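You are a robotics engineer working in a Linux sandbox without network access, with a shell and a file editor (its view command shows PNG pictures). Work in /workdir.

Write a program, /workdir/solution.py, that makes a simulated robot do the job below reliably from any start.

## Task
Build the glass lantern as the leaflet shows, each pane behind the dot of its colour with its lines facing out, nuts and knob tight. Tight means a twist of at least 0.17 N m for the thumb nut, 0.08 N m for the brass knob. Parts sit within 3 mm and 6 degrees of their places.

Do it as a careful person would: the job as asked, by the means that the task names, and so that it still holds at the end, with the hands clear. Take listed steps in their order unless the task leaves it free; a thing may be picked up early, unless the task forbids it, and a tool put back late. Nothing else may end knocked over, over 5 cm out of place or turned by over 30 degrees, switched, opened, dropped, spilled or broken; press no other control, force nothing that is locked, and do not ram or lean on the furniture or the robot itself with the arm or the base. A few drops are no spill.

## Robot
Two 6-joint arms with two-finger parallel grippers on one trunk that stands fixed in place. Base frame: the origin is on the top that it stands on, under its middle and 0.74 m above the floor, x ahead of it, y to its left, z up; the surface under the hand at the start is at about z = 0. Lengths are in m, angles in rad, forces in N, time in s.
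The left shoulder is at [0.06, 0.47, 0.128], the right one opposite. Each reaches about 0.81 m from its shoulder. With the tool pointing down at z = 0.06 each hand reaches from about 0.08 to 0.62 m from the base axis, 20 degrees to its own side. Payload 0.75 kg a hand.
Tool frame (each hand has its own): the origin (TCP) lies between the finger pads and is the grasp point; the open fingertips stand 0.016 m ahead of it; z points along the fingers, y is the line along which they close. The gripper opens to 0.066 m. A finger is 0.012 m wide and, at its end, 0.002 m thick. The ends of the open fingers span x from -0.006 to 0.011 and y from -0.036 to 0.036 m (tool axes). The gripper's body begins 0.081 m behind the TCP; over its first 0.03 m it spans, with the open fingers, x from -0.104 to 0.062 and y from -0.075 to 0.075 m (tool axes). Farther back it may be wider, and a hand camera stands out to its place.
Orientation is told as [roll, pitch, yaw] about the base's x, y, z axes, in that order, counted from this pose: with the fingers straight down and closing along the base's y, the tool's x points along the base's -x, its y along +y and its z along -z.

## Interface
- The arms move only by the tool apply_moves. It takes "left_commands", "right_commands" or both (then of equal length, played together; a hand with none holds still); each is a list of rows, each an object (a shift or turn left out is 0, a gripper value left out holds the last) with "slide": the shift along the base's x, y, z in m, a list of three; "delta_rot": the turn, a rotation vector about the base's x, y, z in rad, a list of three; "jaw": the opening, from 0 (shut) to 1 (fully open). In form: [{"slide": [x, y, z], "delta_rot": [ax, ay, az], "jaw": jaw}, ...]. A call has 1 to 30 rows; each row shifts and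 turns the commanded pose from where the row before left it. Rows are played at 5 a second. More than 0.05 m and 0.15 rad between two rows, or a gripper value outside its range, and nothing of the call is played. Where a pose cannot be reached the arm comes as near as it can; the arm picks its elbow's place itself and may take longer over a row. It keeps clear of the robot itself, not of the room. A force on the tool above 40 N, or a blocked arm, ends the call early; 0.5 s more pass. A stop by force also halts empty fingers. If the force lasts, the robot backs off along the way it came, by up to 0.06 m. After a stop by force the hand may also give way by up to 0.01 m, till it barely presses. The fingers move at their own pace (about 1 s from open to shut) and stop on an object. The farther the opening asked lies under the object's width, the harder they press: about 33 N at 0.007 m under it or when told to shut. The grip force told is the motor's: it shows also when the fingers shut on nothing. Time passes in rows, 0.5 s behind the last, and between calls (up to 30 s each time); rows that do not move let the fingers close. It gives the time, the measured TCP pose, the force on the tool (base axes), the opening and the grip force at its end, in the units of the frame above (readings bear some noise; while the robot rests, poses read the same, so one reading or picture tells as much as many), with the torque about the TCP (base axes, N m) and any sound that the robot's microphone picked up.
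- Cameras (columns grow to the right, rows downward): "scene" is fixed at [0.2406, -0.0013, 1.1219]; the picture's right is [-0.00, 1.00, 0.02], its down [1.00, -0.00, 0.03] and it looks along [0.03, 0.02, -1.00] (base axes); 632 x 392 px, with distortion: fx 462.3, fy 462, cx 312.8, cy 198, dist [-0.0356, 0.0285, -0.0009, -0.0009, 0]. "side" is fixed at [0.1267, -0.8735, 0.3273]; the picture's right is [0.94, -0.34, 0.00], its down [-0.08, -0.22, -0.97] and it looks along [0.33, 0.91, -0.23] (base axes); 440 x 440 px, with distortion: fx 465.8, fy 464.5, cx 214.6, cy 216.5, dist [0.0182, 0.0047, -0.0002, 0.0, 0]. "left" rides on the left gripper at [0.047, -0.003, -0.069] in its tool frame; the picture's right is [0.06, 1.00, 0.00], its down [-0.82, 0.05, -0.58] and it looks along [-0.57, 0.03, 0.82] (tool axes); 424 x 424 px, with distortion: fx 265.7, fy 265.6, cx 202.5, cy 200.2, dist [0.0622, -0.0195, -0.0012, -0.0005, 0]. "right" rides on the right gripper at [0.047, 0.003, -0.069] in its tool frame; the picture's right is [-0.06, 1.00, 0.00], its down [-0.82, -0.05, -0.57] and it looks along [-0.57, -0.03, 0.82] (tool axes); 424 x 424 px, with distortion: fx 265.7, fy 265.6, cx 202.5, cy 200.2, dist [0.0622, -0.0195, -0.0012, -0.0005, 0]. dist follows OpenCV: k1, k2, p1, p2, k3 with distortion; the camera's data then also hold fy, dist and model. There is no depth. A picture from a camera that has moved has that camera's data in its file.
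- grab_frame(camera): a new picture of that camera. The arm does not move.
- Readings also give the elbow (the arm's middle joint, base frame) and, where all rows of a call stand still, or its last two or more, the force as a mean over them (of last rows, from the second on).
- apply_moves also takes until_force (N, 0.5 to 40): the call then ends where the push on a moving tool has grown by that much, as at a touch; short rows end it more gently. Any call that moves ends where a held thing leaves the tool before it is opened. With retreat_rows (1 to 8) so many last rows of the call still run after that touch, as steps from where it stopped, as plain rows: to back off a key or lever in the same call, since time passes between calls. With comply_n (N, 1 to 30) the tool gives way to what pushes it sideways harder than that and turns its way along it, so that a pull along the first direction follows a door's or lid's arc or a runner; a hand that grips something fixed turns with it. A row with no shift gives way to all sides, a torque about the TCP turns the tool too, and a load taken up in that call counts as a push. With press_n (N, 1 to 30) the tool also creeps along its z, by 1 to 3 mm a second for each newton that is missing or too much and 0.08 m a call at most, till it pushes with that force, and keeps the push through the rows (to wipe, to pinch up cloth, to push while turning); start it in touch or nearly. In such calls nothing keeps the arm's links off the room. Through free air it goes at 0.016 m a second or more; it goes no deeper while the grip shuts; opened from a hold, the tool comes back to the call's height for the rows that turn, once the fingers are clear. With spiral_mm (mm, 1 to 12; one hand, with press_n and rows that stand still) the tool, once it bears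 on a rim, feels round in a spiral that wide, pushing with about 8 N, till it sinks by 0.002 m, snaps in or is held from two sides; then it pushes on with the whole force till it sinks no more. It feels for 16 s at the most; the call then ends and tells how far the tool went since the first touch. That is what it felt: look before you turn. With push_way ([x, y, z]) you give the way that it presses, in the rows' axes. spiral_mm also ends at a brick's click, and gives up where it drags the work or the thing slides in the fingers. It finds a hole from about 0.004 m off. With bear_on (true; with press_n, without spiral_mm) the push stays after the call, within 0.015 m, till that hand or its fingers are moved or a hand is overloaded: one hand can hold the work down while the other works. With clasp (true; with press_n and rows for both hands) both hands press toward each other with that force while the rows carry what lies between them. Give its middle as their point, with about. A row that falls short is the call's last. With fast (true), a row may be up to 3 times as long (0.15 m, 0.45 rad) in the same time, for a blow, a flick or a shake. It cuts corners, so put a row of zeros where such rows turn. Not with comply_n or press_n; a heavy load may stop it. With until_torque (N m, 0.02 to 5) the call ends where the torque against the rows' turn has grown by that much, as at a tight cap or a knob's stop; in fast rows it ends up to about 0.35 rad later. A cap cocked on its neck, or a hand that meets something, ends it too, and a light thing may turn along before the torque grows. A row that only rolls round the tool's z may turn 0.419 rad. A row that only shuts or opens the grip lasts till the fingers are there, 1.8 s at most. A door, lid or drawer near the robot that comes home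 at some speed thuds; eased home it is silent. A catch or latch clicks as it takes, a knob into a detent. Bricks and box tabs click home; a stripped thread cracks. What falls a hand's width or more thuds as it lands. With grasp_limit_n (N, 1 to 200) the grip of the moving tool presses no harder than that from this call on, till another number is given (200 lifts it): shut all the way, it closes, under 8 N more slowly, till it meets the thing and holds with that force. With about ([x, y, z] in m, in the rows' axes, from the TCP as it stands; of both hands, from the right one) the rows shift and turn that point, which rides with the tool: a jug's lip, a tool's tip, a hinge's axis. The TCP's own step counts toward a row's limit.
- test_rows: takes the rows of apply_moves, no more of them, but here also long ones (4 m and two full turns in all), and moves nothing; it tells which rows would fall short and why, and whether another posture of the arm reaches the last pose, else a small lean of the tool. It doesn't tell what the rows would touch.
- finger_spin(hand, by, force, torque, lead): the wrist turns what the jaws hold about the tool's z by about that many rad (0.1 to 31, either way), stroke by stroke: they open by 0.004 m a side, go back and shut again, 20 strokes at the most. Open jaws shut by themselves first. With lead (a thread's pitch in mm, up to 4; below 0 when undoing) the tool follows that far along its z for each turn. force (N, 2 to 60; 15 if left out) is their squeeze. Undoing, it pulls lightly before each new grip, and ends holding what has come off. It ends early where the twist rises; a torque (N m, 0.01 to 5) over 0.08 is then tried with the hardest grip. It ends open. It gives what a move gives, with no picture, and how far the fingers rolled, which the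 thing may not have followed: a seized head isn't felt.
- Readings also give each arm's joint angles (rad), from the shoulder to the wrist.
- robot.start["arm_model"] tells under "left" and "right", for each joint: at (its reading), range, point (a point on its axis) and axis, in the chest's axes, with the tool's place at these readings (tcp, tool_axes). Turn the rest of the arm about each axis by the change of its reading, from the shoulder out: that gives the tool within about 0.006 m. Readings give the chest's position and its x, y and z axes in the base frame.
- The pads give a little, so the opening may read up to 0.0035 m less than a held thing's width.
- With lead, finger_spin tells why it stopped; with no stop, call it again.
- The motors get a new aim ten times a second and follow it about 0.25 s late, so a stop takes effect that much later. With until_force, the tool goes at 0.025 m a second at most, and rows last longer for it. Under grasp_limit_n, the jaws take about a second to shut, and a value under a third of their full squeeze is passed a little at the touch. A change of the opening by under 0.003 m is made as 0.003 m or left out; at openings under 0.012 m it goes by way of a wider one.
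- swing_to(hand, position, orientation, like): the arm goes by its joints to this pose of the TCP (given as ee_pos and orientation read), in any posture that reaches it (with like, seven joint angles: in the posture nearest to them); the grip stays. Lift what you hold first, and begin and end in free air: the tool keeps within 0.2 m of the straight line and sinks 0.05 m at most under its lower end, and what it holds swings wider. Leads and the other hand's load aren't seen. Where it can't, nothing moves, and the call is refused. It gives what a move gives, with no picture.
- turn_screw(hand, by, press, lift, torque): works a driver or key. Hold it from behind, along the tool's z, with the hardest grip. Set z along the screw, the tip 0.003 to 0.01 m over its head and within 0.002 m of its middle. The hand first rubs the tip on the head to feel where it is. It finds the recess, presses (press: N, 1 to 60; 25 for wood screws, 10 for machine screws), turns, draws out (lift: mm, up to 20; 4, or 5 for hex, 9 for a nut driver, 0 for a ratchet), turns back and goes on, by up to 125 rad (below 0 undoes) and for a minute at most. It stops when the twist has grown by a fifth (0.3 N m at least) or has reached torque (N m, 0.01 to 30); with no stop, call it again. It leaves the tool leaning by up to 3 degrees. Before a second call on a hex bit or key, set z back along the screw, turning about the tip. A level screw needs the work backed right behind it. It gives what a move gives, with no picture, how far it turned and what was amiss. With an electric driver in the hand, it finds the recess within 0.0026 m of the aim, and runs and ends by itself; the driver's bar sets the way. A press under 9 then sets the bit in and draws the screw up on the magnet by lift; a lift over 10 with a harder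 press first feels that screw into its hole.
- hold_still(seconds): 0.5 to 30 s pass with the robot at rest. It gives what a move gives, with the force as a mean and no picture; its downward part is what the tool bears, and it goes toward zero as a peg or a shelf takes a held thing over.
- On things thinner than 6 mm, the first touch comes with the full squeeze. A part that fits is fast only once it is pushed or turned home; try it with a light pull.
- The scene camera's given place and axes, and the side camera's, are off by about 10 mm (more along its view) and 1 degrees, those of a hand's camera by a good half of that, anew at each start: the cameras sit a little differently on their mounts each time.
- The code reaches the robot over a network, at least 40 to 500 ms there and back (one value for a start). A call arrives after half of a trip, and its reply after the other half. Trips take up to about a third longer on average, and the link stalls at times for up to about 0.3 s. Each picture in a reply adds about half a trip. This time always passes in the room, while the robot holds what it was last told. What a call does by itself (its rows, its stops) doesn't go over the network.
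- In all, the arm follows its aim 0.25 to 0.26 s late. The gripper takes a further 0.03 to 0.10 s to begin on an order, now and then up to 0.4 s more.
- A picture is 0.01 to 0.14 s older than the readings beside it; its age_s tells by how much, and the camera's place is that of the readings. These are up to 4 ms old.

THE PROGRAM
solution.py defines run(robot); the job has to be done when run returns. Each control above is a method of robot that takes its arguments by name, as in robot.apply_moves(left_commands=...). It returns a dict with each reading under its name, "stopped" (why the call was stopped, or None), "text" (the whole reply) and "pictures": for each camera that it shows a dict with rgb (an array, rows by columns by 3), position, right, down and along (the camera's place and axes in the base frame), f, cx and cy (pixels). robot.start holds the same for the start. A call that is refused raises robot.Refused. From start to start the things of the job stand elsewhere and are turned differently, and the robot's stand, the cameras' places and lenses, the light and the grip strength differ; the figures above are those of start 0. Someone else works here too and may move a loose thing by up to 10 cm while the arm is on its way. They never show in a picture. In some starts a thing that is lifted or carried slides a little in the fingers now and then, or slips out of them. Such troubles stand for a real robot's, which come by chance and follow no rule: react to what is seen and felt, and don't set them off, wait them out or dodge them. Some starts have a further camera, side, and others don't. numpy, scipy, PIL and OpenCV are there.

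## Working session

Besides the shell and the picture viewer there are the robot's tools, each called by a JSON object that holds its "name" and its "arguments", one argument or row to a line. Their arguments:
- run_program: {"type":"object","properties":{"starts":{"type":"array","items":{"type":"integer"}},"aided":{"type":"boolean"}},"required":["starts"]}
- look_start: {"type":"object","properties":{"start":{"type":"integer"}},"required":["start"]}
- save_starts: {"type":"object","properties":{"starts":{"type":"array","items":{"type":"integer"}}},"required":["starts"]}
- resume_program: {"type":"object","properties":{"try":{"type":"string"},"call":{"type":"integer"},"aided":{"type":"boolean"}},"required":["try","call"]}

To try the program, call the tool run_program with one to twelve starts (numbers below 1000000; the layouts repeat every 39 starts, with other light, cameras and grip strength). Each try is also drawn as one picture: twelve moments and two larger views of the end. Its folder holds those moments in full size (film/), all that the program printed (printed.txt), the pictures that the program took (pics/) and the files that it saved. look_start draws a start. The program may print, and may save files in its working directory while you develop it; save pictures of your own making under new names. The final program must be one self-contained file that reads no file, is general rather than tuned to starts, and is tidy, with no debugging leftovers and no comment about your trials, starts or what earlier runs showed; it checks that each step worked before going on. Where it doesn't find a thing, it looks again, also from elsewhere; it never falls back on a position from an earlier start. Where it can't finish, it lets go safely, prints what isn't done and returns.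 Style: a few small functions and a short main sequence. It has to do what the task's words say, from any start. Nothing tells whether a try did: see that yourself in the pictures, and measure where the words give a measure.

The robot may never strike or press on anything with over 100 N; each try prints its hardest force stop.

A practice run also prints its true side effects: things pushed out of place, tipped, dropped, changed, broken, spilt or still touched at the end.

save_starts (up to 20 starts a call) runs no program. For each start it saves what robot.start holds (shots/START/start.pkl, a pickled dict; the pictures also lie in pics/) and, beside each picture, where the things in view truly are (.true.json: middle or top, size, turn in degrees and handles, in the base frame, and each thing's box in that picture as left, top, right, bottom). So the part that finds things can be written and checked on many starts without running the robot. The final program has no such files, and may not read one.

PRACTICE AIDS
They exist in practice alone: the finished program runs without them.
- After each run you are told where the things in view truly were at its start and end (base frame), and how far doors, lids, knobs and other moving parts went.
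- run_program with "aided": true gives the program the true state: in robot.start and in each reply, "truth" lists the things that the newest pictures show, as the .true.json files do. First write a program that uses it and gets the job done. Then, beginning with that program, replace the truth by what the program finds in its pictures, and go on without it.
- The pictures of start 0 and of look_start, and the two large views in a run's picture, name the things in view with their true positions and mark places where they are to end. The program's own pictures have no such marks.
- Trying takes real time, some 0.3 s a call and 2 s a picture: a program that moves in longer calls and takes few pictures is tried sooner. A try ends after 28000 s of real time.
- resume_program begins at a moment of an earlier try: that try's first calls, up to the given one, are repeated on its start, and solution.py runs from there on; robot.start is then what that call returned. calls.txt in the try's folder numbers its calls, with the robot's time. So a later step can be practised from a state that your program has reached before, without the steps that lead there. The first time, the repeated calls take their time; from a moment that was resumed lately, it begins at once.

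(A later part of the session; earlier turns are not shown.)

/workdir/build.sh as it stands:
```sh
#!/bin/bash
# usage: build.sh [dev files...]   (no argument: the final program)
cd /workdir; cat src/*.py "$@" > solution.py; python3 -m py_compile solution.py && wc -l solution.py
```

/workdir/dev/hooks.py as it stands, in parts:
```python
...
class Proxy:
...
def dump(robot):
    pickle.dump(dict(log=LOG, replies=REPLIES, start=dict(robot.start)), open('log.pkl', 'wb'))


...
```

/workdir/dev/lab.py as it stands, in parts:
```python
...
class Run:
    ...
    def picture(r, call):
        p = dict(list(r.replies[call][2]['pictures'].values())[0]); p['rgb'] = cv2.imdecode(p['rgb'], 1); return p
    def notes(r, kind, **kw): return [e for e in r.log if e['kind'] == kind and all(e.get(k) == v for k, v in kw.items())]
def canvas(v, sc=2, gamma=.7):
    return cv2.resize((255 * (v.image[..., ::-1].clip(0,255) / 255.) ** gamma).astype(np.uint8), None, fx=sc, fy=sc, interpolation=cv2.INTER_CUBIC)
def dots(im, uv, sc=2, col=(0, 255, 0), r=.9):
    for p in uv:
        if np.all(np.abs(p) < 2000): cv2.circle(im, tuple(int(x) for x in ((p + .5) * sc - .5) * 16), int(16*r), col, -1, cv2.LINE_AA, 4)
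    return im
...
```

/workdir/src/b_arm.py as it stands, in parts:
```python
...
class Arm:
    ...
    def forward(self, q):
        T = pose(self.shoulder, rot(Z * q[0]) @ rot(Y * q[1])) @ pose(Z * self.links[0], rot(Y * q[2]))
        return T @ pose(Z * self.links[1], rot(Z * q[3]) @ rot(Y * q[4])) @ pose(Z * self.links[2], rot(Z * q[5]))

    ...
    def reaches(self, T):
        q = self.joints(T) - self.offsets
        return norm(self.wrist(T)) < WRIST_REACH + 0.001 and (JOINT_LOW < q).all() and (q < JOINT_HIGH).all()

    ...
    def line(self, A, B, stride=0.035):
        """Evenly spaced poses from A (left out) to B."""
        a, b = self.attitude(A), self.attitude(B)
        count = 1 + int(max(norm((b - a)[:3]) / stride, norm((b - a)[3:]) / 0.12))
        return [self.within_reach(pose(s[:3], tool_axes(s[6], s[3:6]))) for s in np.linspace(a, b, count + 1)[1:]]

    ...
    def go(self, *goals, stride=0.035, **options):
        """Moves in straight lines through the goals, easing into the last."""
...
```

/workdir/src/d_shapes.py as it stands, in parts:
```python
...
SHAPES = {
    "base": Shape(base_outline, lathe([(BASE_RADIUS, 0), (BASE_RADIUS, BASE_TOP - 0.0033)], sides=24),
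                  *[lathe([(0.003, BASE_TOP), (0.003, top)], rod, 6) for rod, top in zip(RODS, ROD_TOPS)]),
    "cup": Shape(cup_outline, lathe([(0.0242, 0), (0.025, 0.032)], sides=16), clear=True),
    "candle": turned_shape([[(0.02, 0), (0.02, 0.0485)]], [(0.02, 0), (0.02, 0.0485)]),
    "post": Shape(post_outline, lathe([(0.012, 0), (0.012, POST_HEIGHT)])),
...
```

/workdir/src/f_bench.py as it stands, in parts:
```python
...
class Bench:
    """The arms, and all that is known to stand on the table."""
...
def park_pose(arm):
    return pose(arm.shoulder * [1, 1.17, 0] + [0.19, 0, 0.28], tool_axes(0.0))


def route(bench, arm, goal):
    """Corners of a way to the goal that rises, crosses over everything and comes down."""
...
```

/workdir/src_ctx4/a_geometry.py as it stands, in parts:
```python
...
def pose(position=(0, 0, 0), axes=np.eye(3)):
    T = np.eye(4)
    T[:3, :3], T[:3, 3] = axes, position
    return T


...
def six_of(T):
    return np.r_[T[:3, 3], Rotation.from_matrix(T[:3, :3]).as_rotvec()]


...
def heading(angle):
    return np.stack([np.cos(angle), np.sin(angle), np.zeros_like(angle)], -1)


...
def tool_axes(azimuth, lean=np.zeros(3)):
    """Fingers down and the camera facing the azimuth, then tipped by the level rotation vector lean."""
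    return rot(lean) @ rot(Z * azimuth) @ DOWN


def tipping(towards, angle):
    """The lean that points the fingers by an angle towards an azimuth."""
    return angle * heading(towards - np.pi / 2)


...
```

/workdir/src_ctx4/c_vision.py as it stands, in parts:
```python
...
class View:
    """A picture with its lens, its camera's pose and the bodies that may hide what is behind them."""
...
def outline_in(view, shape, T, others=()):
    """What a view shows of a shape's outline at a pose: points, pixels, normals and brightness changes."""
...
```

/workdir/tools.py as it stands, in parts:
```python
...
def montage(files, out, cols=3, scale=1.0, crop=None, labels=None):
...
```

```bash
cd /workdir; cat > tmp/a.py <<'E'
from dev.lab import *
for name in ('024_start25','024_start4','024_start2'):
  r=Run(name)
  calls=[e['call'] for e in r.notes('view') if e['tag']=='pull_base'][2::3]
  for c in calls:
    for n in range(c+1,c+7):
        nm,kw,q=r.replies[n]; side='left' if 'left_commands' in kw else 'right'
        rows=kw[side+'_commands']
        print(name,n,side,len(rows),(np.sum([x.get('slide',[0,0,0]) for x in rows],0)*1e3).round(1),np.array(q[side+'_ee_pos'])*1e3,q[side+'_ft_force'],q[side+'_wrist_torque'])
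    print()
r=Run('024_start7')
print(r.replies[405][2]['text'][:700])
F=[f for f in r.notes('fit') if f['what']=='ring' and f['call'] in (387,399,424)]
ims=[dots(canvas(Vw(r,f['view']),1),outline_in(Vw(r,f['view']),SHAPES['ring'],f['T'])[1],1) for f in F]
for c in (403,421,430): ims.append(canvas(View(r.picture(c)),1))
montage(ims,'tmp/m1.png',3)
E
./py tmp/a.py
```

```text
024_start25 124 left 6 [  0.2  -0.8 -32.5] [327.1   5.6  68.1] [4.8, -7.5, 5.0] [0.37, 0.12, -0.03]
024_start25 125 left 1 [0. 0. 0.] [326.8   5.6  67.7] [-3.4, 5.6, 2.3] [-0.42, -0.09, 0.03]
024_start25 126 left 5 [-25.9 -17.5   4.1] [317.9   0.8  67.5] [-2.8, 22.8, -5.2] [-0.42, 0.08, -0.02]
024_start25 127 left 10 [-55.  -27.7   0.4] [268.2 -27.9  66.2] [3.0, 19.3, -1.2] [-0.21, 0.0, -0.02]
024_start25 128 left 2 [23.9  9.7  6.7] [264.3 -29.5  66.5] [-6.9, 13.1, -10.1] [-0.97, 0.05, -0.04]
024_start25 129 left 1 [0. 0. 0.] [265.9 -28.7  67.9] [-5.6, 13.0, -5.9] [-0.41, -0.09, 0.01]

024_start25 140 right 6 [ -0.1   0.  -34.1] [271.5 -29.8  66.4] [0.9, 2.1, 5.2] [-0.28, 0.23, -0.02]
024_start25 141 right 1 [0. 0. 0.] [271.3 -30.2  65.5] [-0.7, 0.3, 7.7] [-0.3, 0.06, -0.04]
024_start25 142 right 5 [-25.6 -13.8  15.7] [256.5 -47.4  63.3] [15.7, 19.9, -3.3] [-0.32, 0.17, -0.05]
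024_start25 143 right 10 [-47.6 -22.1  -1.4] [207.9 -69.9  62.6] [13.0, 17.5, -5.8] [-0.25, -0.21, 0.0]
024_start25 144 right 2 [11.7 -2.2 -9.6] [207.4 -70.1  62.4] [0.3, 3.9, -0.1] [-0.22, 0.04, -0.02]
024_start25 145 right 1 [0. 0. 0.] [207.7 -70.2  62.5] [-1.8, -3.4, -1.4] [0.27, -0.01, -0.01]

024_start25 157 right 6 [  0.    0.2 -34.1] [206.3 -68.6  66.7] [1.3, 2.0, 5.5] [-0.42, 0.03, -0.02]
024_start25 158 right 1 [0. 0. 0.] [206.5 -68.3  66.4] [0.1, 1.6, 9.0] [-0.3, -0.08, 0.03]
024_start25 159 right 4 [-14.7  -3.9  14.2] [201.3 -72.9  66.2] [14.6, 19.6, -3.0] [-0.43, 0.28, 0.02]
024_start25 160 right 6 [-30.7 -10.5  -1.2] [172.5 -86.5  63.4] [9.8, 12.1, -5.9] [0.3, -0.33, 0.07]
024_start25 161 right 2 [13.5 -1.1 -7.6] [170.9 -86.4  63.6] [-0.6, 2.3, -0.1] [-0.18, 0.08, 0.07]
024_start25 162 right 1 [0. 0. 0.] [173.2 -86.9  63.8] [1.1, 2.6, -0.3] [-0.23, 0.2, -0.01]

024_start4 128 left 6 [  1.1   0.8 -35.2] [322.4  41.7  70.2] [1.9, -4.5, 5.9] [0.37, 0.14, 0.0]
024_start4 129 left 1 [0. 0. 0.] [322.6  41.9  69.6] [2.5, -4.6, 8.3] [0.47, 0.06, -0.08]
024_start4 130 left 5 [-30.7  -9.1  18.5] [308.2  43.5  69.1] [18.9, -13.7, -2.8] [-0.06, 0.04, -0.03]
024_start4 131 left 11 [-58.7 -15.6  -0.5] [244.1  25.   63.3] [12.9, -14.2, -7.3] [0.03, -0.25, -0.02]
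024_start4 132 left 2 [ 11.9   5.1 -13.3] [244.   25.1  63.2] [-5.1, 9.3, -5.5] [-0.46, -0.22, -0.01]
024_start4 133 left 1 [0. 0. 0.] [244.1  25.   63.3] [-2.7, 6.5, -2.5] [-0.15, -0.06, 0.05]

024_start4 143 left 6 [  0.1  -0.3 -34.7] [244.3  23.7  70.4] [1.7, -3.3, 5.5] [0.37, 0.08, -0.07]
024_start4 144 left 1 [0. 0. 0.] [244.1  24.   67.5] [1.3, -0.3, 7.1] [0.21, -0.04, -0.01]
024_start4 145 left 5 [-30.2 -10.3  15.6] [232.3  21.8  67. ] [15.9, -13.3, -1.3] [0.14, 0.19, -0.11]
024_start4 146 left 10 [-59.9 -17.3 -12.6] [171.4   5.1  66.1] [5.9, 17.9, 1.0] [0.0, -0.12, -0.05]
024_start4 147 left 2 [18.2  5.8  4.6] [171.2   5.   66.1] [-3.1, 10.9, -6.1] [-0.51, -0.15, -0.01]
024_start4 148 left 1 [0. 0. 0.] [171.    5.3  66.3] [-2.8, 8.7, -3.1] [-0.32, -0.17, -0.01]

024_start4 158 left 6 [ -0.1   0.6 -34.5] [170.6   6.2  71.1] [1.1, -3.7, 5.3] [0.39, 0.02, -0.03]
024_start4 159 left 1 [0. 0. 0.] [170.8   5.8  70.2] [1.9, -3.7, 9.2] [0.46, 0.09, -0.05]
024_start4 160 left 5 [-24.7 -11.7   5. ] [163.1   2.4  69.6] [6.7, 19.6, -1.1] [-0.09, 0.1, 0.0]
024_start4 161 left 11 [-52.2 -13.4   0.8] [105.6 -13.1  63.9] [5.3, 18.6, -7.6] [-0.29, -0.05, 0.07]
024_start4 162 left 2 [12.8  3.1 -0.2] [105.4 -13.2  64. ] [1.2, -4.8, 0.8] [0.47, 0.08, -0.04]
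024_start4 163 left 1 [0. 0. 0.] [105.1 -12.5  64.4] [-0.5, 1.7, -1.0] [0.25, 0.03, -0.05]

024_start2 106 right 7 [  2.3  -1.6 -42.8] [325.8 -27.7  63.9] [-1.1, -1.2, 3.6] [-0.1, -0.07, 0.05]
024_start2 107 right 1 [0. 0. 0.] [326.4 -27.9  62.5] [3.2, 7.2, 7.2] [-0.38, 0.07, -0.05]
024_start2 108 right 5 [-26.3 -10.1  16.4] [310.5 -42.7  62. ] [18.5, 22.1, -2.2] [-0.19, 0.07, -0.03]
024_start2 109 right 8 [-47.4 -17.5  -2.5] [265.1 -60.8  60.7] [15.4, 17.1, -6.3] [0.12, -0.25, 0.02]
024_start2 110 right 2 [13.5 -3.  -8.4] [263.9 -60.7  60.9] [-1.0, 2.4, -3.2] [0.02, -0.01, 0.01]
024_start2 111 right 1 [0. 0. 0.] [263.9 -60.8  60.8] [1.1, 2.7, 0.8] [-0.25, -0.01, 0.03]

024_start2 123 right 6 [  0.1  -1.1 -34.9] [263.6 -59.3  67. ] [3.1, 3.0, 5.9] [-0.29, 0.25, -0.02]
024_start2 124 right 1 [0. 0. 0.] [263.4 -59.5  65.2] [2.0, 4.4, 7.1] [-0.37, 0.12, -0.01]
024_start2 125 right 5 [-28.9  -6.3  14.3] [245.7 -70.3  63.2] [13.8, 13.7, -3.0] [0.22, -0.14, 0.04]
024_start2 126 right 10 [-52.4 -11.3  -0.6] [191.1 -82.2  60.9] [11.8, 16.9, -7.1] [-0.56, -0.21, 0.0]
024_start2 127 right 2 [ 10.4  -2.8 -10.9] [190.6 -82.2  61.1] [-0.8, -1.3, -3.6] [0.12, -0.28, -0.05]
024_start2 128 right 1 [0. 0. 0.] [190.7 -82.1  61.2] [-0.8, -2.0, -1.9] [0.17, -0.01, -0.03]

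024_start2 139 left 6 [  2.3   0.7 -35.1] [191.7  -7.1  66.7] [0.7, -3.1, 5.2] [0.41, 0.16, 0.05]
024_start2 140 left 1 [0. 0. 0.] [193.   -7.1  66.2] [1.1, -3.4, 6.5] [0.05, 0.0, -0.02]
024_start2 141 left 3 [-10.1   1.1  17.5] [191.7  -5.4  66.2] [11.9, -24.7, -2.2] [0.45, 0.31, -0.01]
024_start2 142 left 6 [-21.8   6.4  -0.8] [177.7   3.6  65.8] [12.8, -19.0, -3.1] [-0.15, -0.05, 0.0]
024_start2 143 left 2 [17.4  0.2 -6.9] [177.2   4.   65.8] [-3.6, 9.0, -3.6] [-0.31, -0.12, -0.01]
024_start2 144 left 1 [0. 0. 0.] [178.4   4.3  66. ] [-1.9, 7.2, -1.8] [0.11, -0.03, 0.0]

time: 891.2
left_ee_pos: [0.1391, 0.0158, 0.1549]
left_orientation: [0.037, 0.047, -1.588]
left_ft_force: [-1.3, 7.7, -3.4]
left_wrist_torque: [-0.28, -0.13, 0.0]
left_gripper_width: 0.0
left_finger_force: 10.1
left_joint angles: [1.419, 0.394, 0.0, 1.269, -0.045, 1.52, -0.169]
left_elbow: [0.0859, 0.3022, 0.3819]
right_ee_pos: [0.2453, -0.5484, 0.2829]
right_orientation: [-0.014, 0.052, -0.058]
right_ft_force: [-0.6, 0.3, -0.7]
right_wrist_torque: [-0.02, 0.01, -0.03]
right_gripper_width: 0.066
right_finger_force: 0.0
right_joint angles: [-0.372, -0.473, 0.0, 1.841, -0.03, 1.819, -0.321]
right_elbow: [-0.0181, -0.4401, 0.422]
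left joints allow a turn about the tool's z of: [2.793, -3.142]
c
```

View /workdir/tmp/m1.png

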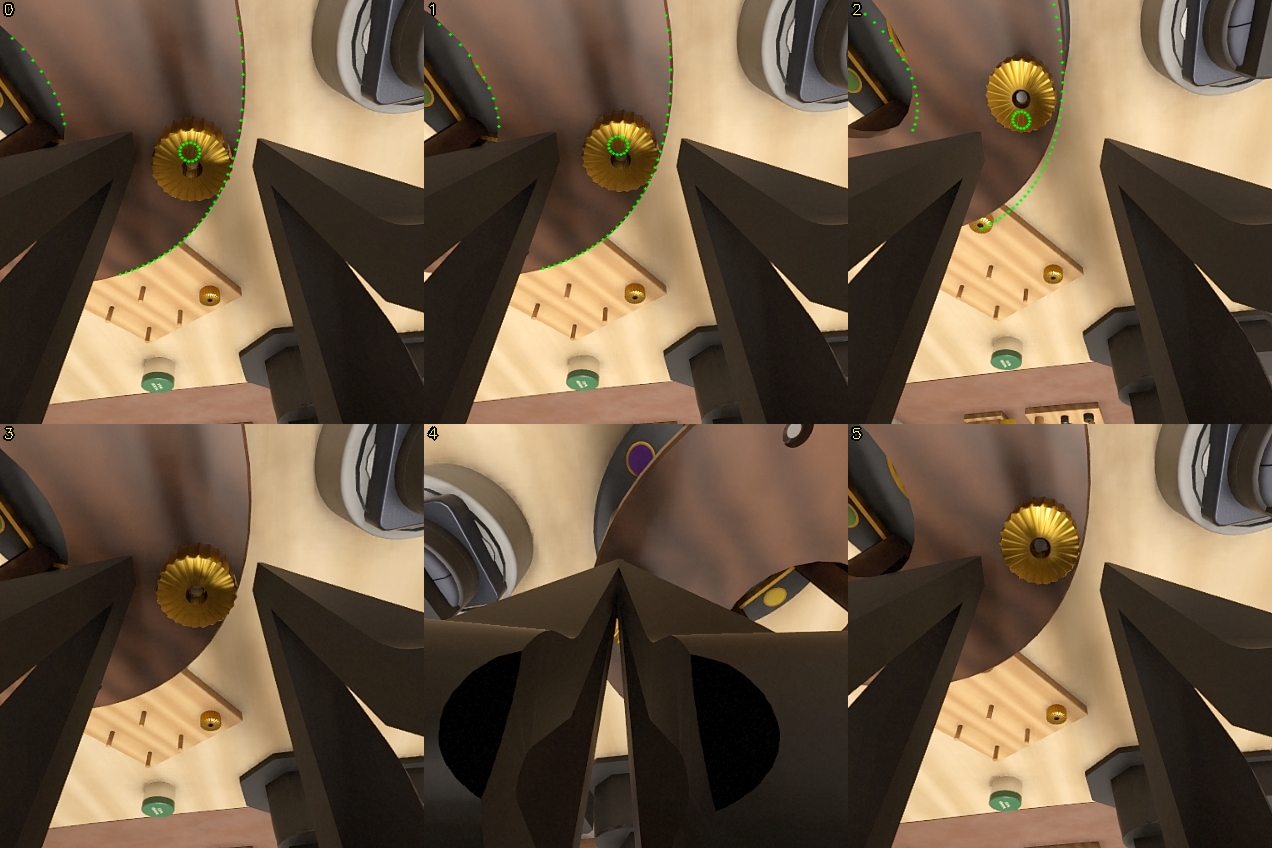

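```bash
cd /workdir; cat > dev/x_reach.py <<'E'


def run(robot):
    robot = Proxy(robot); bench = Bench(robot); rng = np.random.default_rng(1); out = []
    for arm in bench.arms:
        arm.go(*route(bench, arm, park_pose(arm)))
    for arm in bench.arms:
        inward = -np.sign(arm.shoulder[1])
        for k in range(330):
            az = inward * rng.uniform(-.4, 1.7); d = rng.uniform(.11, .2); z = rng.choice([.02, .035, .06, .11])
            roll = rng.uniform(-2.8, 2.8); lean = rng.choice([0, 0, -.12, -.24, -.36, -.48, .12])
            T = pose(arm.shoulder * [1, 1, 0] + d * heading(az) + z * Z, tool_axes(az + roll, tipping(az, lean)))
            if not arm.reaches(T): continue
            far = pose((.3 - d) * heading(az) + .1 * Z) @ T
            C = arm.forward(arm.aim); rows = []
            mid = arm.line(C, far); mid = mid[len(mid) // 2]
            for G in (mid, far, pose((.3 - d) * heading(az)) @ T, T):
                rows.append({'slide': list(G[:3, 3] - C[:3, 3]), 'delta_rot': list(six_of(G @ inv(C))[3:])}); C = G
            r = robot.test_rows(**{arm.side + '_commands': rows})
            out.append((arm.side, T, r['text'], d, z, roll, lean))
            if k < 4: print(d, z, roll, lean, r['text'])
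    pickle.dump(out, open('reach.pkl', 'wb'))
E
./build.sh dev/hooks.py dev/x_reach.py
```

```text
1680 solution.py
```

{"name": "run_program", "arguments": {
  "starts": [4]
}}

```text
start 4: the program ran to its end; ended at 71 s after 662 calls; force stops 0; side effects: none; picture: runs/025_start4/film.png
truly, at the start (base frame, m): slate lantern base middle [0.395, 0.058, 0.072], turned -108.0 degrees; grooved post middle [0.212, 0.365, 0.067], turned 5.0 degrees; grooved post middle [0.218, 0.3, 0.067], turned 5.0 degrees; grooved post middle [0.223, 0.235, 0.067], turned 5.0 degrees; grooved post middle [0.271, 0.37, 0.067], turned 5.0 degrees; grooved post middle [0.277, 0.305, 0.067], turned 5.0 degrees; grooved post middle [0.283, 0.24, 0.067], turned 5.0 degrees; red pane middle [0.178, -0.236, 0.062], turned 160.0 degrees; orange pane middle [0.219, -0.123, 0.062], turned 160.0 degrees; yellow pane middle [0.151, -0.311, 0.062], turned 160.0 degrees; green pane middle [0.206, -0.161, 0.062], turned 160.0 degrees; blue pane middle [0.164, -0.274, 0.062], turned 160.0 degrees; purple pane middle [0.192, -0.199, 0.062], turned 160.0 degrees; glass candle cup middle [0.165, 0.074, 0.016], turned 27.0 degrees; votive candle middle [0.449, -0.302, 0.025], turned 121.0 degrees; top ring middle [0.531, 0.431, 0.02], turned -86.0 degrees
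truly, at the end (base frame, m): slate lantern base middle [0.395, 0.058, 0.072], turned -108.0 degrees; grooved post middle [0.212, 0.365, 0.067], turned 5.0 degrees; grooved post middle [0.218, 0.3, 0.067], turned 5.0 degrees; grooved post middle [0.223, 0.235, 0.067], turned 5.0 degrees; grooved post middle [0.271, 0.37, 0.067], turned 5.0 degrees; grooved post middle [0.277, 0.305, 0.067], turned 5.0 degrees; grooved post middle [0.283, 0.24, 0.067], turned 5.0 degrees; red pane middle [0.178, -0.236, 0.062], turned 160.0 degrees; orange pane middle [0.219, -0.123, 0.062], turned 160.0 degrees; yellow pane middle [0.151, -0.311, 0.062], turned 160.0 degrees; green pane middle [0.206, -0.161, 0.062], turned 160.0 degrees; blue pane middle [0.164, -0.274, 0.062], turned 160.0 degrees; purple pane middle [0.192, -0.199, 0.062], turned 160.0 degrees; glass candle cup middle [0.165, 0.074, 0.016], turned 27.0 degrees; votive candle middle [0.449, -0.302, 0.025], turned 121.0 degrees; top ring middle [0.531, 0.431, 0.02], turned -86.0 degrees
0.19554173266933417 0.02 2.512436903968566 0.0 every row is in reach
0.14809938040753182 0.035 -0.508484836332697 -0.48 every row is in reach
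0.11248032019187615 0.11 0.21360255402795802 -0.48 every row is in reach
0.1809585833085564 0.02 -0.26041181890835174 -0.12 every row is in reach
0.15454785580150654 0.035 -1.8364266070191622 -0.12 right hand would fall short: row 4 (row 4: the arm would meet the robot's body; short by 0.017 m and 0.0 rad; no clear posture reaches the last pose from here; it does with the tool turned by [-0.052, 0.524, -0.017] rad about the base axes)
0.16950417574652 0.035 1.3318076410146 -0.36 every row is in reach
0.11000864365039961 0.06 -1.177705901281607 0.0 right hand would fall short: row 4 (row 4: the arm would meet the robot's body; short by 0.058 m and 0.0 rad; no clear posture reaches the last pose from here)
0.14505063638128338 0.02 -1.5459196559404287 -0.36 right hand would fall short: row 4 (row 4: the arm would meet the robot's body; short by 0.012 m and 0.0 rad; no clear posture reaches the last pose from here)
```

```bash
cd /workdir && ls && wc -l src/* dev/*
```

```text
__pycache__
build.sh
dev
pics
py
runs
shots
solution.py
src
src_ctx4
start0
tmp
tools.py
   141 src/a_geometry.py
   172 src/b_arm.py
   171 src/c_vision.py
   118 src/d_shapes.py
    65 src/e_calibrate.py
    96 src/f_bench.py
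   275 src/g_find.py
   213 src/h_handle.py
   149 src/i_base.py
   201 src/j_build.py
    62 dev/bundle.py
    37 dev/cal1.py
    34 dev/cal2.py
    38 dev/cal3.py
    30 dev/cal4.py
    54 dev/common.py
    86 dev/dev.py
    69 dev/dims.py
    11 dev/e1.py
    12 dev/e2.py
    13 dev/e3.py
    28 dev/e4.py
    29 dev/e5.py
    39 dev/fric.py
    46 dev/fric2.py
    57 dev/hooks.py
    51 dev/lab.py
    26 dev/lag.py
    35 dev/lanes.py
    76 dev/lib0.py
    31 dev/minisim.py
     5 dev/mk.py
    12 dev/q1.py
    15 dev/q2.py
    14 dev/q3.py
    34 dev/q4.py
    13 dev/q5.py
    29 dev/stiff.py
    12 dev/top.py
    29 dev/trace.py
    88 dev/vis0.py
    70 dev/x1.py
   108 dev/x2.py
    32 dev/x3.py
    19 dev/x4.py
    17 dev/x5.py
    19 dev/x6.py
    22 dev/x_reach.py
    48 dev/xlib.py
    58 dev/y1.py
    32 dev/y1lib.py
    26 dev/y2.py
    31 dev/y3.py
    84 dev/y4.py
  3282 total
```

```bash
cd /workdir && cat src/a_geometry.py src/b_arm.py
```

```text
"""Builds the glass lantern with two arms, guided by 3-D outline models fitted to the pictures.

Poses are 4 x 4 matrices in the base frame. A part's own origin is the middle of its underside.
"""
import collections
import copy
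import functools
import itertools

import cv2
import numpy as np
from numpy.linalg import inv, norm
from scipy import ndimage
from scipy.optimize import least_squares, linear_sum_assignment
from scipy.spatial import ConvexHull
from scipy.spatial.transform import Rotation

X, Y, Z = np.eye(3)
DOWN = np.diag([-1.0, 1.0, -1.0])
SIXTH = np.pi / 3


class Trouble(Exception):
    """A step did not work out."""


# ---------------------------------------------------------------- geometry

def rot(vector):
    return cv2.Rodrigues(np.array(vector, float))[0]


def pose(position=(0, 0, 0), axes=np.eye(3)):
    T = np.eye(4)
    T[:3, :3], T[:3, 3] = axes, position
    return T


def motion(six):
    return pose(six[:3], rot(six[3:]))


def six_of(T):
    return np.r_[T[:3, 3], Rotation.from_matrix(T[:3, :3]).as_rotvec()]


def upright(position, yaw=0.0):
    return pose(position, rot(Z * yaw))


def lifted(T, height):
    return pose(Z * height) @ T


def turned_about(T, pivot, vector):
    return pose(pivot, rot(vector)) @ pose(-pivot) @ T


def carry(T, points):
    return points @ T[:3, :3].T + T[:3, 3]


def heading(angle):
    return np.stack([np.cos(angle), np.sin(angle), np.zeros_like(angle)], -1)


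def bearing(vector):
    return np.arctan2(vector[1], vector[0])


def wrap(angle, period=2 * np.pi):
    return (angle + period / 2) % period - period / 2


def apart(A, B):
    """Level distance between the origins of two poses."""
    return norm(A[:2, 3] - B[:2, 3])


def tool_axes(azimuth, lean=np.zeros(3)):
    """Fingers down and the camera facing the azimuth, then tipped by the level rotation vector lean."""
    return rot(lean) @ rot(Z * azimuth) @ DOWN


def tipping(towards, angle):
    """The lean that points the fingers by an angle towards an azimuth."""
    return angle * heading(towards - np.pi / 2)


def lean_of(T):
    axis = np.cross(-Z, T[:3, 2])
    return axis * np.arctan2(norm(axis), -T[2, 2]) / max(norm(axis), 1e-12)


class Solid:
    """A convex body, kept as its bounding planes and as points along its edges."""

    def __init__(self, corners):
        corners = np.array(corners, float)
        hull = ConvexHull(corners)
        self.planes = hull.equations[np.unique(hull.equations.round(6), axis=0, return_index=True)[1]]
        touches = np.abs(corners @ self.planes[:, :3].T + self.planes[:, 3]) < 1e-6
        points = np.vstack([np.linspace(corners[i], corners[j], 2 + int(norm(corners[i] - corners[j]) / 0.01))
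                            for i, j in itertools.combinations(hull.vertices, 2)
                            if (touches[i] & touches[j]).sum() > 1])
        self.points = points[np.unique((points / 0.006).round(), axis=0, return_index=True)[1]]
        self.middle = corners.mean(0)
        self.radius = norm(corners - self.middle, axis=1).max()

    def at(self, T):
        moved = copy.copy(self)
        moved.planes, moved.points, moved.middle = self.planes @ inv(T), carry(T, self.points), carry(T, self.middle)
        return moved

    def distance(self, points):
        return (points @ self.planes[:, :3].T + self.planes[:, 3]).max(-1)

    def hides(self, points, eye, margin):
        """Which of the points lie behind the body, grown by the margin, as seen from the eye."""
        outside = points @ self.planes[:, :3].T + self.planes[:, 3] - margin
        rate = (eye - points) @ self.planes[:, :3].T
        crossing = -outside / np.where(rate == 0, 1e-12, rate)
        return np.where(rate < 0, crossing, 0).max(1).clip(0) < np.where(rate < 0, 1, crossing).min(1).clip(None, 1)


def box(xs, ys, zs):
    return Solid(list(itertools.product(xs, ys, zs)))


def lathe(profile, at=np.zeros(3), sides=12):
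    """A convex body of revolution from (radius, height) pairs."""
    around = heading(np.arange(sides) * 2 * np.pi / sides)
    return Solid(np.vstack([at + r * around + z * Z for r, z in profile]))


def gap(bodies, obstacles, enough=0.03):
    """The least distance between two lists of solids, as far as it is less than enough."""
    for a, b in itertools.product(bodies, obstacles):
        if b.distance(a.middle) - a.radius < enough and a.distance(b.middle) - b.radius < enough:
            enough = min(enough, a.distance(b.points).min(), b.distance(a.points).min())
    return enough


# ---------------------------------------------------------------- the arms

JOINT_LOW = np.array([-3.0, -1.5, 0.2, -2.8, 0.3, -2.95])
JOINT_HIGH = np.array([3.0, 1.36, 2.8, 2.8, 2.12, 2.95])
WRIST_REACH = 0.595
OPEN = 0.066
FINGER = Solid([(x * half, y, z) for half, ys, z in [(0.0065, (0, 0.002), 0.016), (0.03, (0.002, 0.025), -0.048),
                                                     (0.022, (0.002, 0.028), -0.081)] for x in (-1, 1) for y in ys])
HAND = [box((-0.033, 0.033), (-0.078, 0.078), (-0.112, -0.081)),
        box((-0.045, 0.045), (-0.05, 0.05), (-0.24, -0.112)),
        box((0.03, 0.063), (-0.013, 0.013), (-0.11, -0.066)),
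        box((-0.105, -0.03), (-0.025, 0.025), (-0.15, -0.09))]


def fingers(T, opening):
    return [FINGER.at(T @ pose(side * opening / 2 * Y, np.diag([side, side, 1]))) for side in (1, -1)]


def hand(T, opening):
    return fingers(T, opening) + [solid.at(T) for solid in HAND]


def friction(q):
    """The middle and the half width of the band within which a joint does not follow its command."""
    forearm = np.sin(q[1] + q[2])
    load = np.sin(q[1]) + forearm
    return (np.array([0, 3.8 * forearm - 18 * load, -6.8 * forearm, 0, 0, 0]) / 1000,
            np.array([2.2, 4.3 + 10.5 * load, 8.5, 1.7, 4.5, 2]) / 1000)


def give(q):
    """How far the commands must lie beyond the joints for each newton that the upright tool pushes down with."""
    forearm = np.sin(q[1] + q[2])
    return np.array([0, np.sin(q[1]) + forearm, forearm, 0, 0, 0]) * 0.0023


def rows_between(A, B):
    slide, turn = B[:3, 3] - A[:3, 3], six_of(B @ inv(A))[3:]
    count = 1 + int(max(norm(slide) / 0.048, norm(turn) / 0.145))
    return [{"slide": list(slide / count), "delta_rot": list(turn / count)} for _ in range(count)]


class Arm:
    """One arm, moved in true poses: its joint offsets and its friction are made up for here."""

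    def __init__(self, robot, side):
        self.robot, self.side = robot, side
        model = robot.start["arm_model"][side]
        chain = np.vstack([np.array(model["point"])[[1, 3, 5]], model["tcp"]])
        self.shoulder = chain[0] + robot.start["chest position"]
        self.links = norm(np.diff(chain, axis=0), axis=1)
        self.offsets, self.shift = np.zeros(6), np.zeros(3)
        self.sightings = []
        self.held = None
        self.grip = None
        self.read(robot.start)
        self.bracket = inv(self.tcp) @ camera_pose(robot.start["pictures"][side])
        self.mount = self.bracket
        self.aim = self.resting_aim

    def forward(self, q):
        T = pose(self.shoulder, rot(Z * q[0]) @ rot(Y * q[1])) @ pose(Z * self.links[0], rot(Y * q[2]))
        return T @ pose(Z * self.links[1], rot(Z * q[3]) @ rot(Y * q[4])) @ pose(Z * self.links[2], rot(Z * q[5]))

    def wrist(self, T):
        return T[:3, 3] - self.links[2] * T[:3, 2] - self.shoulder

    def joints(self, T):
        wrist, (upper, fore, _) = self.wrist(T), self.links
        elbow = np.arccos(np.clip((wrist @ wrist - upper ** 2 - fore ** 2) / (2 * upper * fore), -1, 1))
        pitch = np.arctan2(norm(wrist[:2]), wrist[2]) - np.arctan2(fore * np.sin(elbow), upper + fore * np.cos(elbow))
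        M = (rot(Z * bearing(wrist)) @ rot(Y * (pitch + elbow))).T @ T[:3, :3]
        return np.array([bearing(wrist), pitch, elbow, np.arctan2(M[1, 2], M[0, 2]),
                         np.arccos(np.clip(M[2, 2], -1, 1)), np.arctan2(M[2, 1], -M[2, 0])])

    def reaches(self, T):
        q = self.joints(T) - self.offsets
        return norm(self.wrist(T)) < WRIST_REACH + 0.001 and (JOINT_LOW < q).all() and (q < JOINT_HIGH).all()

    def within_reach(self, T, pivot=None):
        """The pose, tipped about the pivot just as far as the arm needs to get there."""
        pivot = T[:3, 3] if pivot is None else pivot
        for _ in range(40):
            wrist = self.wrist(T)
            excess = norm(wrist) - WRIST_REACH
            if excess < 1e-4:
                break
            gain = np.cross(wrist / norm(wrist), wrist + self.shoulder - pivot) * [1, 1, 0]
            T = turned_about(T, pivot, gain / norm(gain) * min(0.05, excess / norm(gain)))
        return T

    def radial(self, position):
        return bearing(position - self.shoulder)

    @property
    def tcp(self):
        return self.forward(self.q + self.offsets)

    @property
    def resting_aim(self):
        """About where the robot itself sets the joints' commands, at the start and after a stop."""
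        return self.q + 1.2 * friction(self.q)[0]

    def read(self, reply):
        axes = Rotation.from_euler("xyz", reply[self.side + "_orientation"]).as_matrix() @ DOWN
        self.reading = pose(reply[self.side + "_ee_pos"], axes)
        self.q = self.joints(pose(self.shift) @ self.reading)
        self.opening = reply[self.side + "_gripper_width"]
        self.reply = reply
        self.carry_along()

    def carry_along(self):
        if self.held:
            self.held.pose = self.tcp @ self.grip

    def attitude(self, T):
        """A pose as position, lean and an azimuth that counts whole turns the way the wrist joint does."""
        lean, q = lean_of(T), self.joints(T)
        azimuth = bearing((rot(-lean) @ T[:3, :3] @ DOWN)[:, 0])
        return np.r_[T[:3, 3], lean, q[0] - q[5] + wrap(azimuth - q[0] + q[5])]

    def line(self, A, B, stride=0.035):
        """Evenly spaced poses from A (left out) to B."""
        a, b = self.attitude(A), self.attitude(B)
        count = 1 + int(max(norm((b - a)[:3]) / stride, norm((b - a)[3:]) / 0.12))
        return [self.within_reach(pose(s[:3], tool_axes(s[6], s[3:6]))) for s in np.linspace(a, b, count + 1)[1:]]

    def command(self, rows, **options):
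        self.read(self.robot.apply_moves(**{self.side + "_commands": rows}, **options))
        if self.reply["stopped"] or "out of reach" in self.reply["text"]:
            self.aim = self.resting_aim
            return False
        return True

    def play(self, aims, opening=None, pause=1, **options):
        """Takes the joints' commands through the aims; tells whether nothing stopped it."""
        rows = []
        for aim in aims:
            rows += rows_between(self.forward(self.aim), self.forward(aim))
            self.aim = aim
        rows += [{"slide": [0, 0, 0]} for _ in range(pause)]
        if opening is not None:
            rows[0]["jaw"] = opening / OPEN
        return all(self.command(rows[first:first + 30], **options) for first in range(0, len(rows), 30))

    def follow(self, path, opening=None, learn=0.3):
        """Moves through the poses, and learns this share of what the arm is left off the last one."""
        aims, q = [], self.q
        for T in path:
            goal = self.joints(T) - self.offsets
            sag, band = friction(goal)
            aims.append(goal + sag + np.clip(20 * (goal - q), -band, band))
            q = (q + goal) / 2
        if not self.play(aims, opening):
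            raise Trouble(self.reply["stopped"] or "the %s arm does not get there" % self.side)
        self.aim = self.aim - learn * (goal - self.q)

    def go(self, *goals, stride=0.035, **options):
        """Moves in straight lines through the goals, easing into the last."""
        path = [self.tcp]
        for goal in goals:
            path += self.line(path[-1], goal, stride)
        a, b = self.attitude(path[-2]), self.attitude(path[-1])
        if norm(a - b) > 0.008:
            path[-1:-1] = [pose(s[:3], tool_axes(s[6], s[3:6])) for s in (b + 0.4 * (a - b), b + 0.1 * (a - b))]
        self.follow(path[1:], **options)

    def jaws(self, opening, force=None):
        limit = {} if force is None else {"grasp_limit_n": force}
        self.command([{"jaw": opening / OPEN}], **limit)
```

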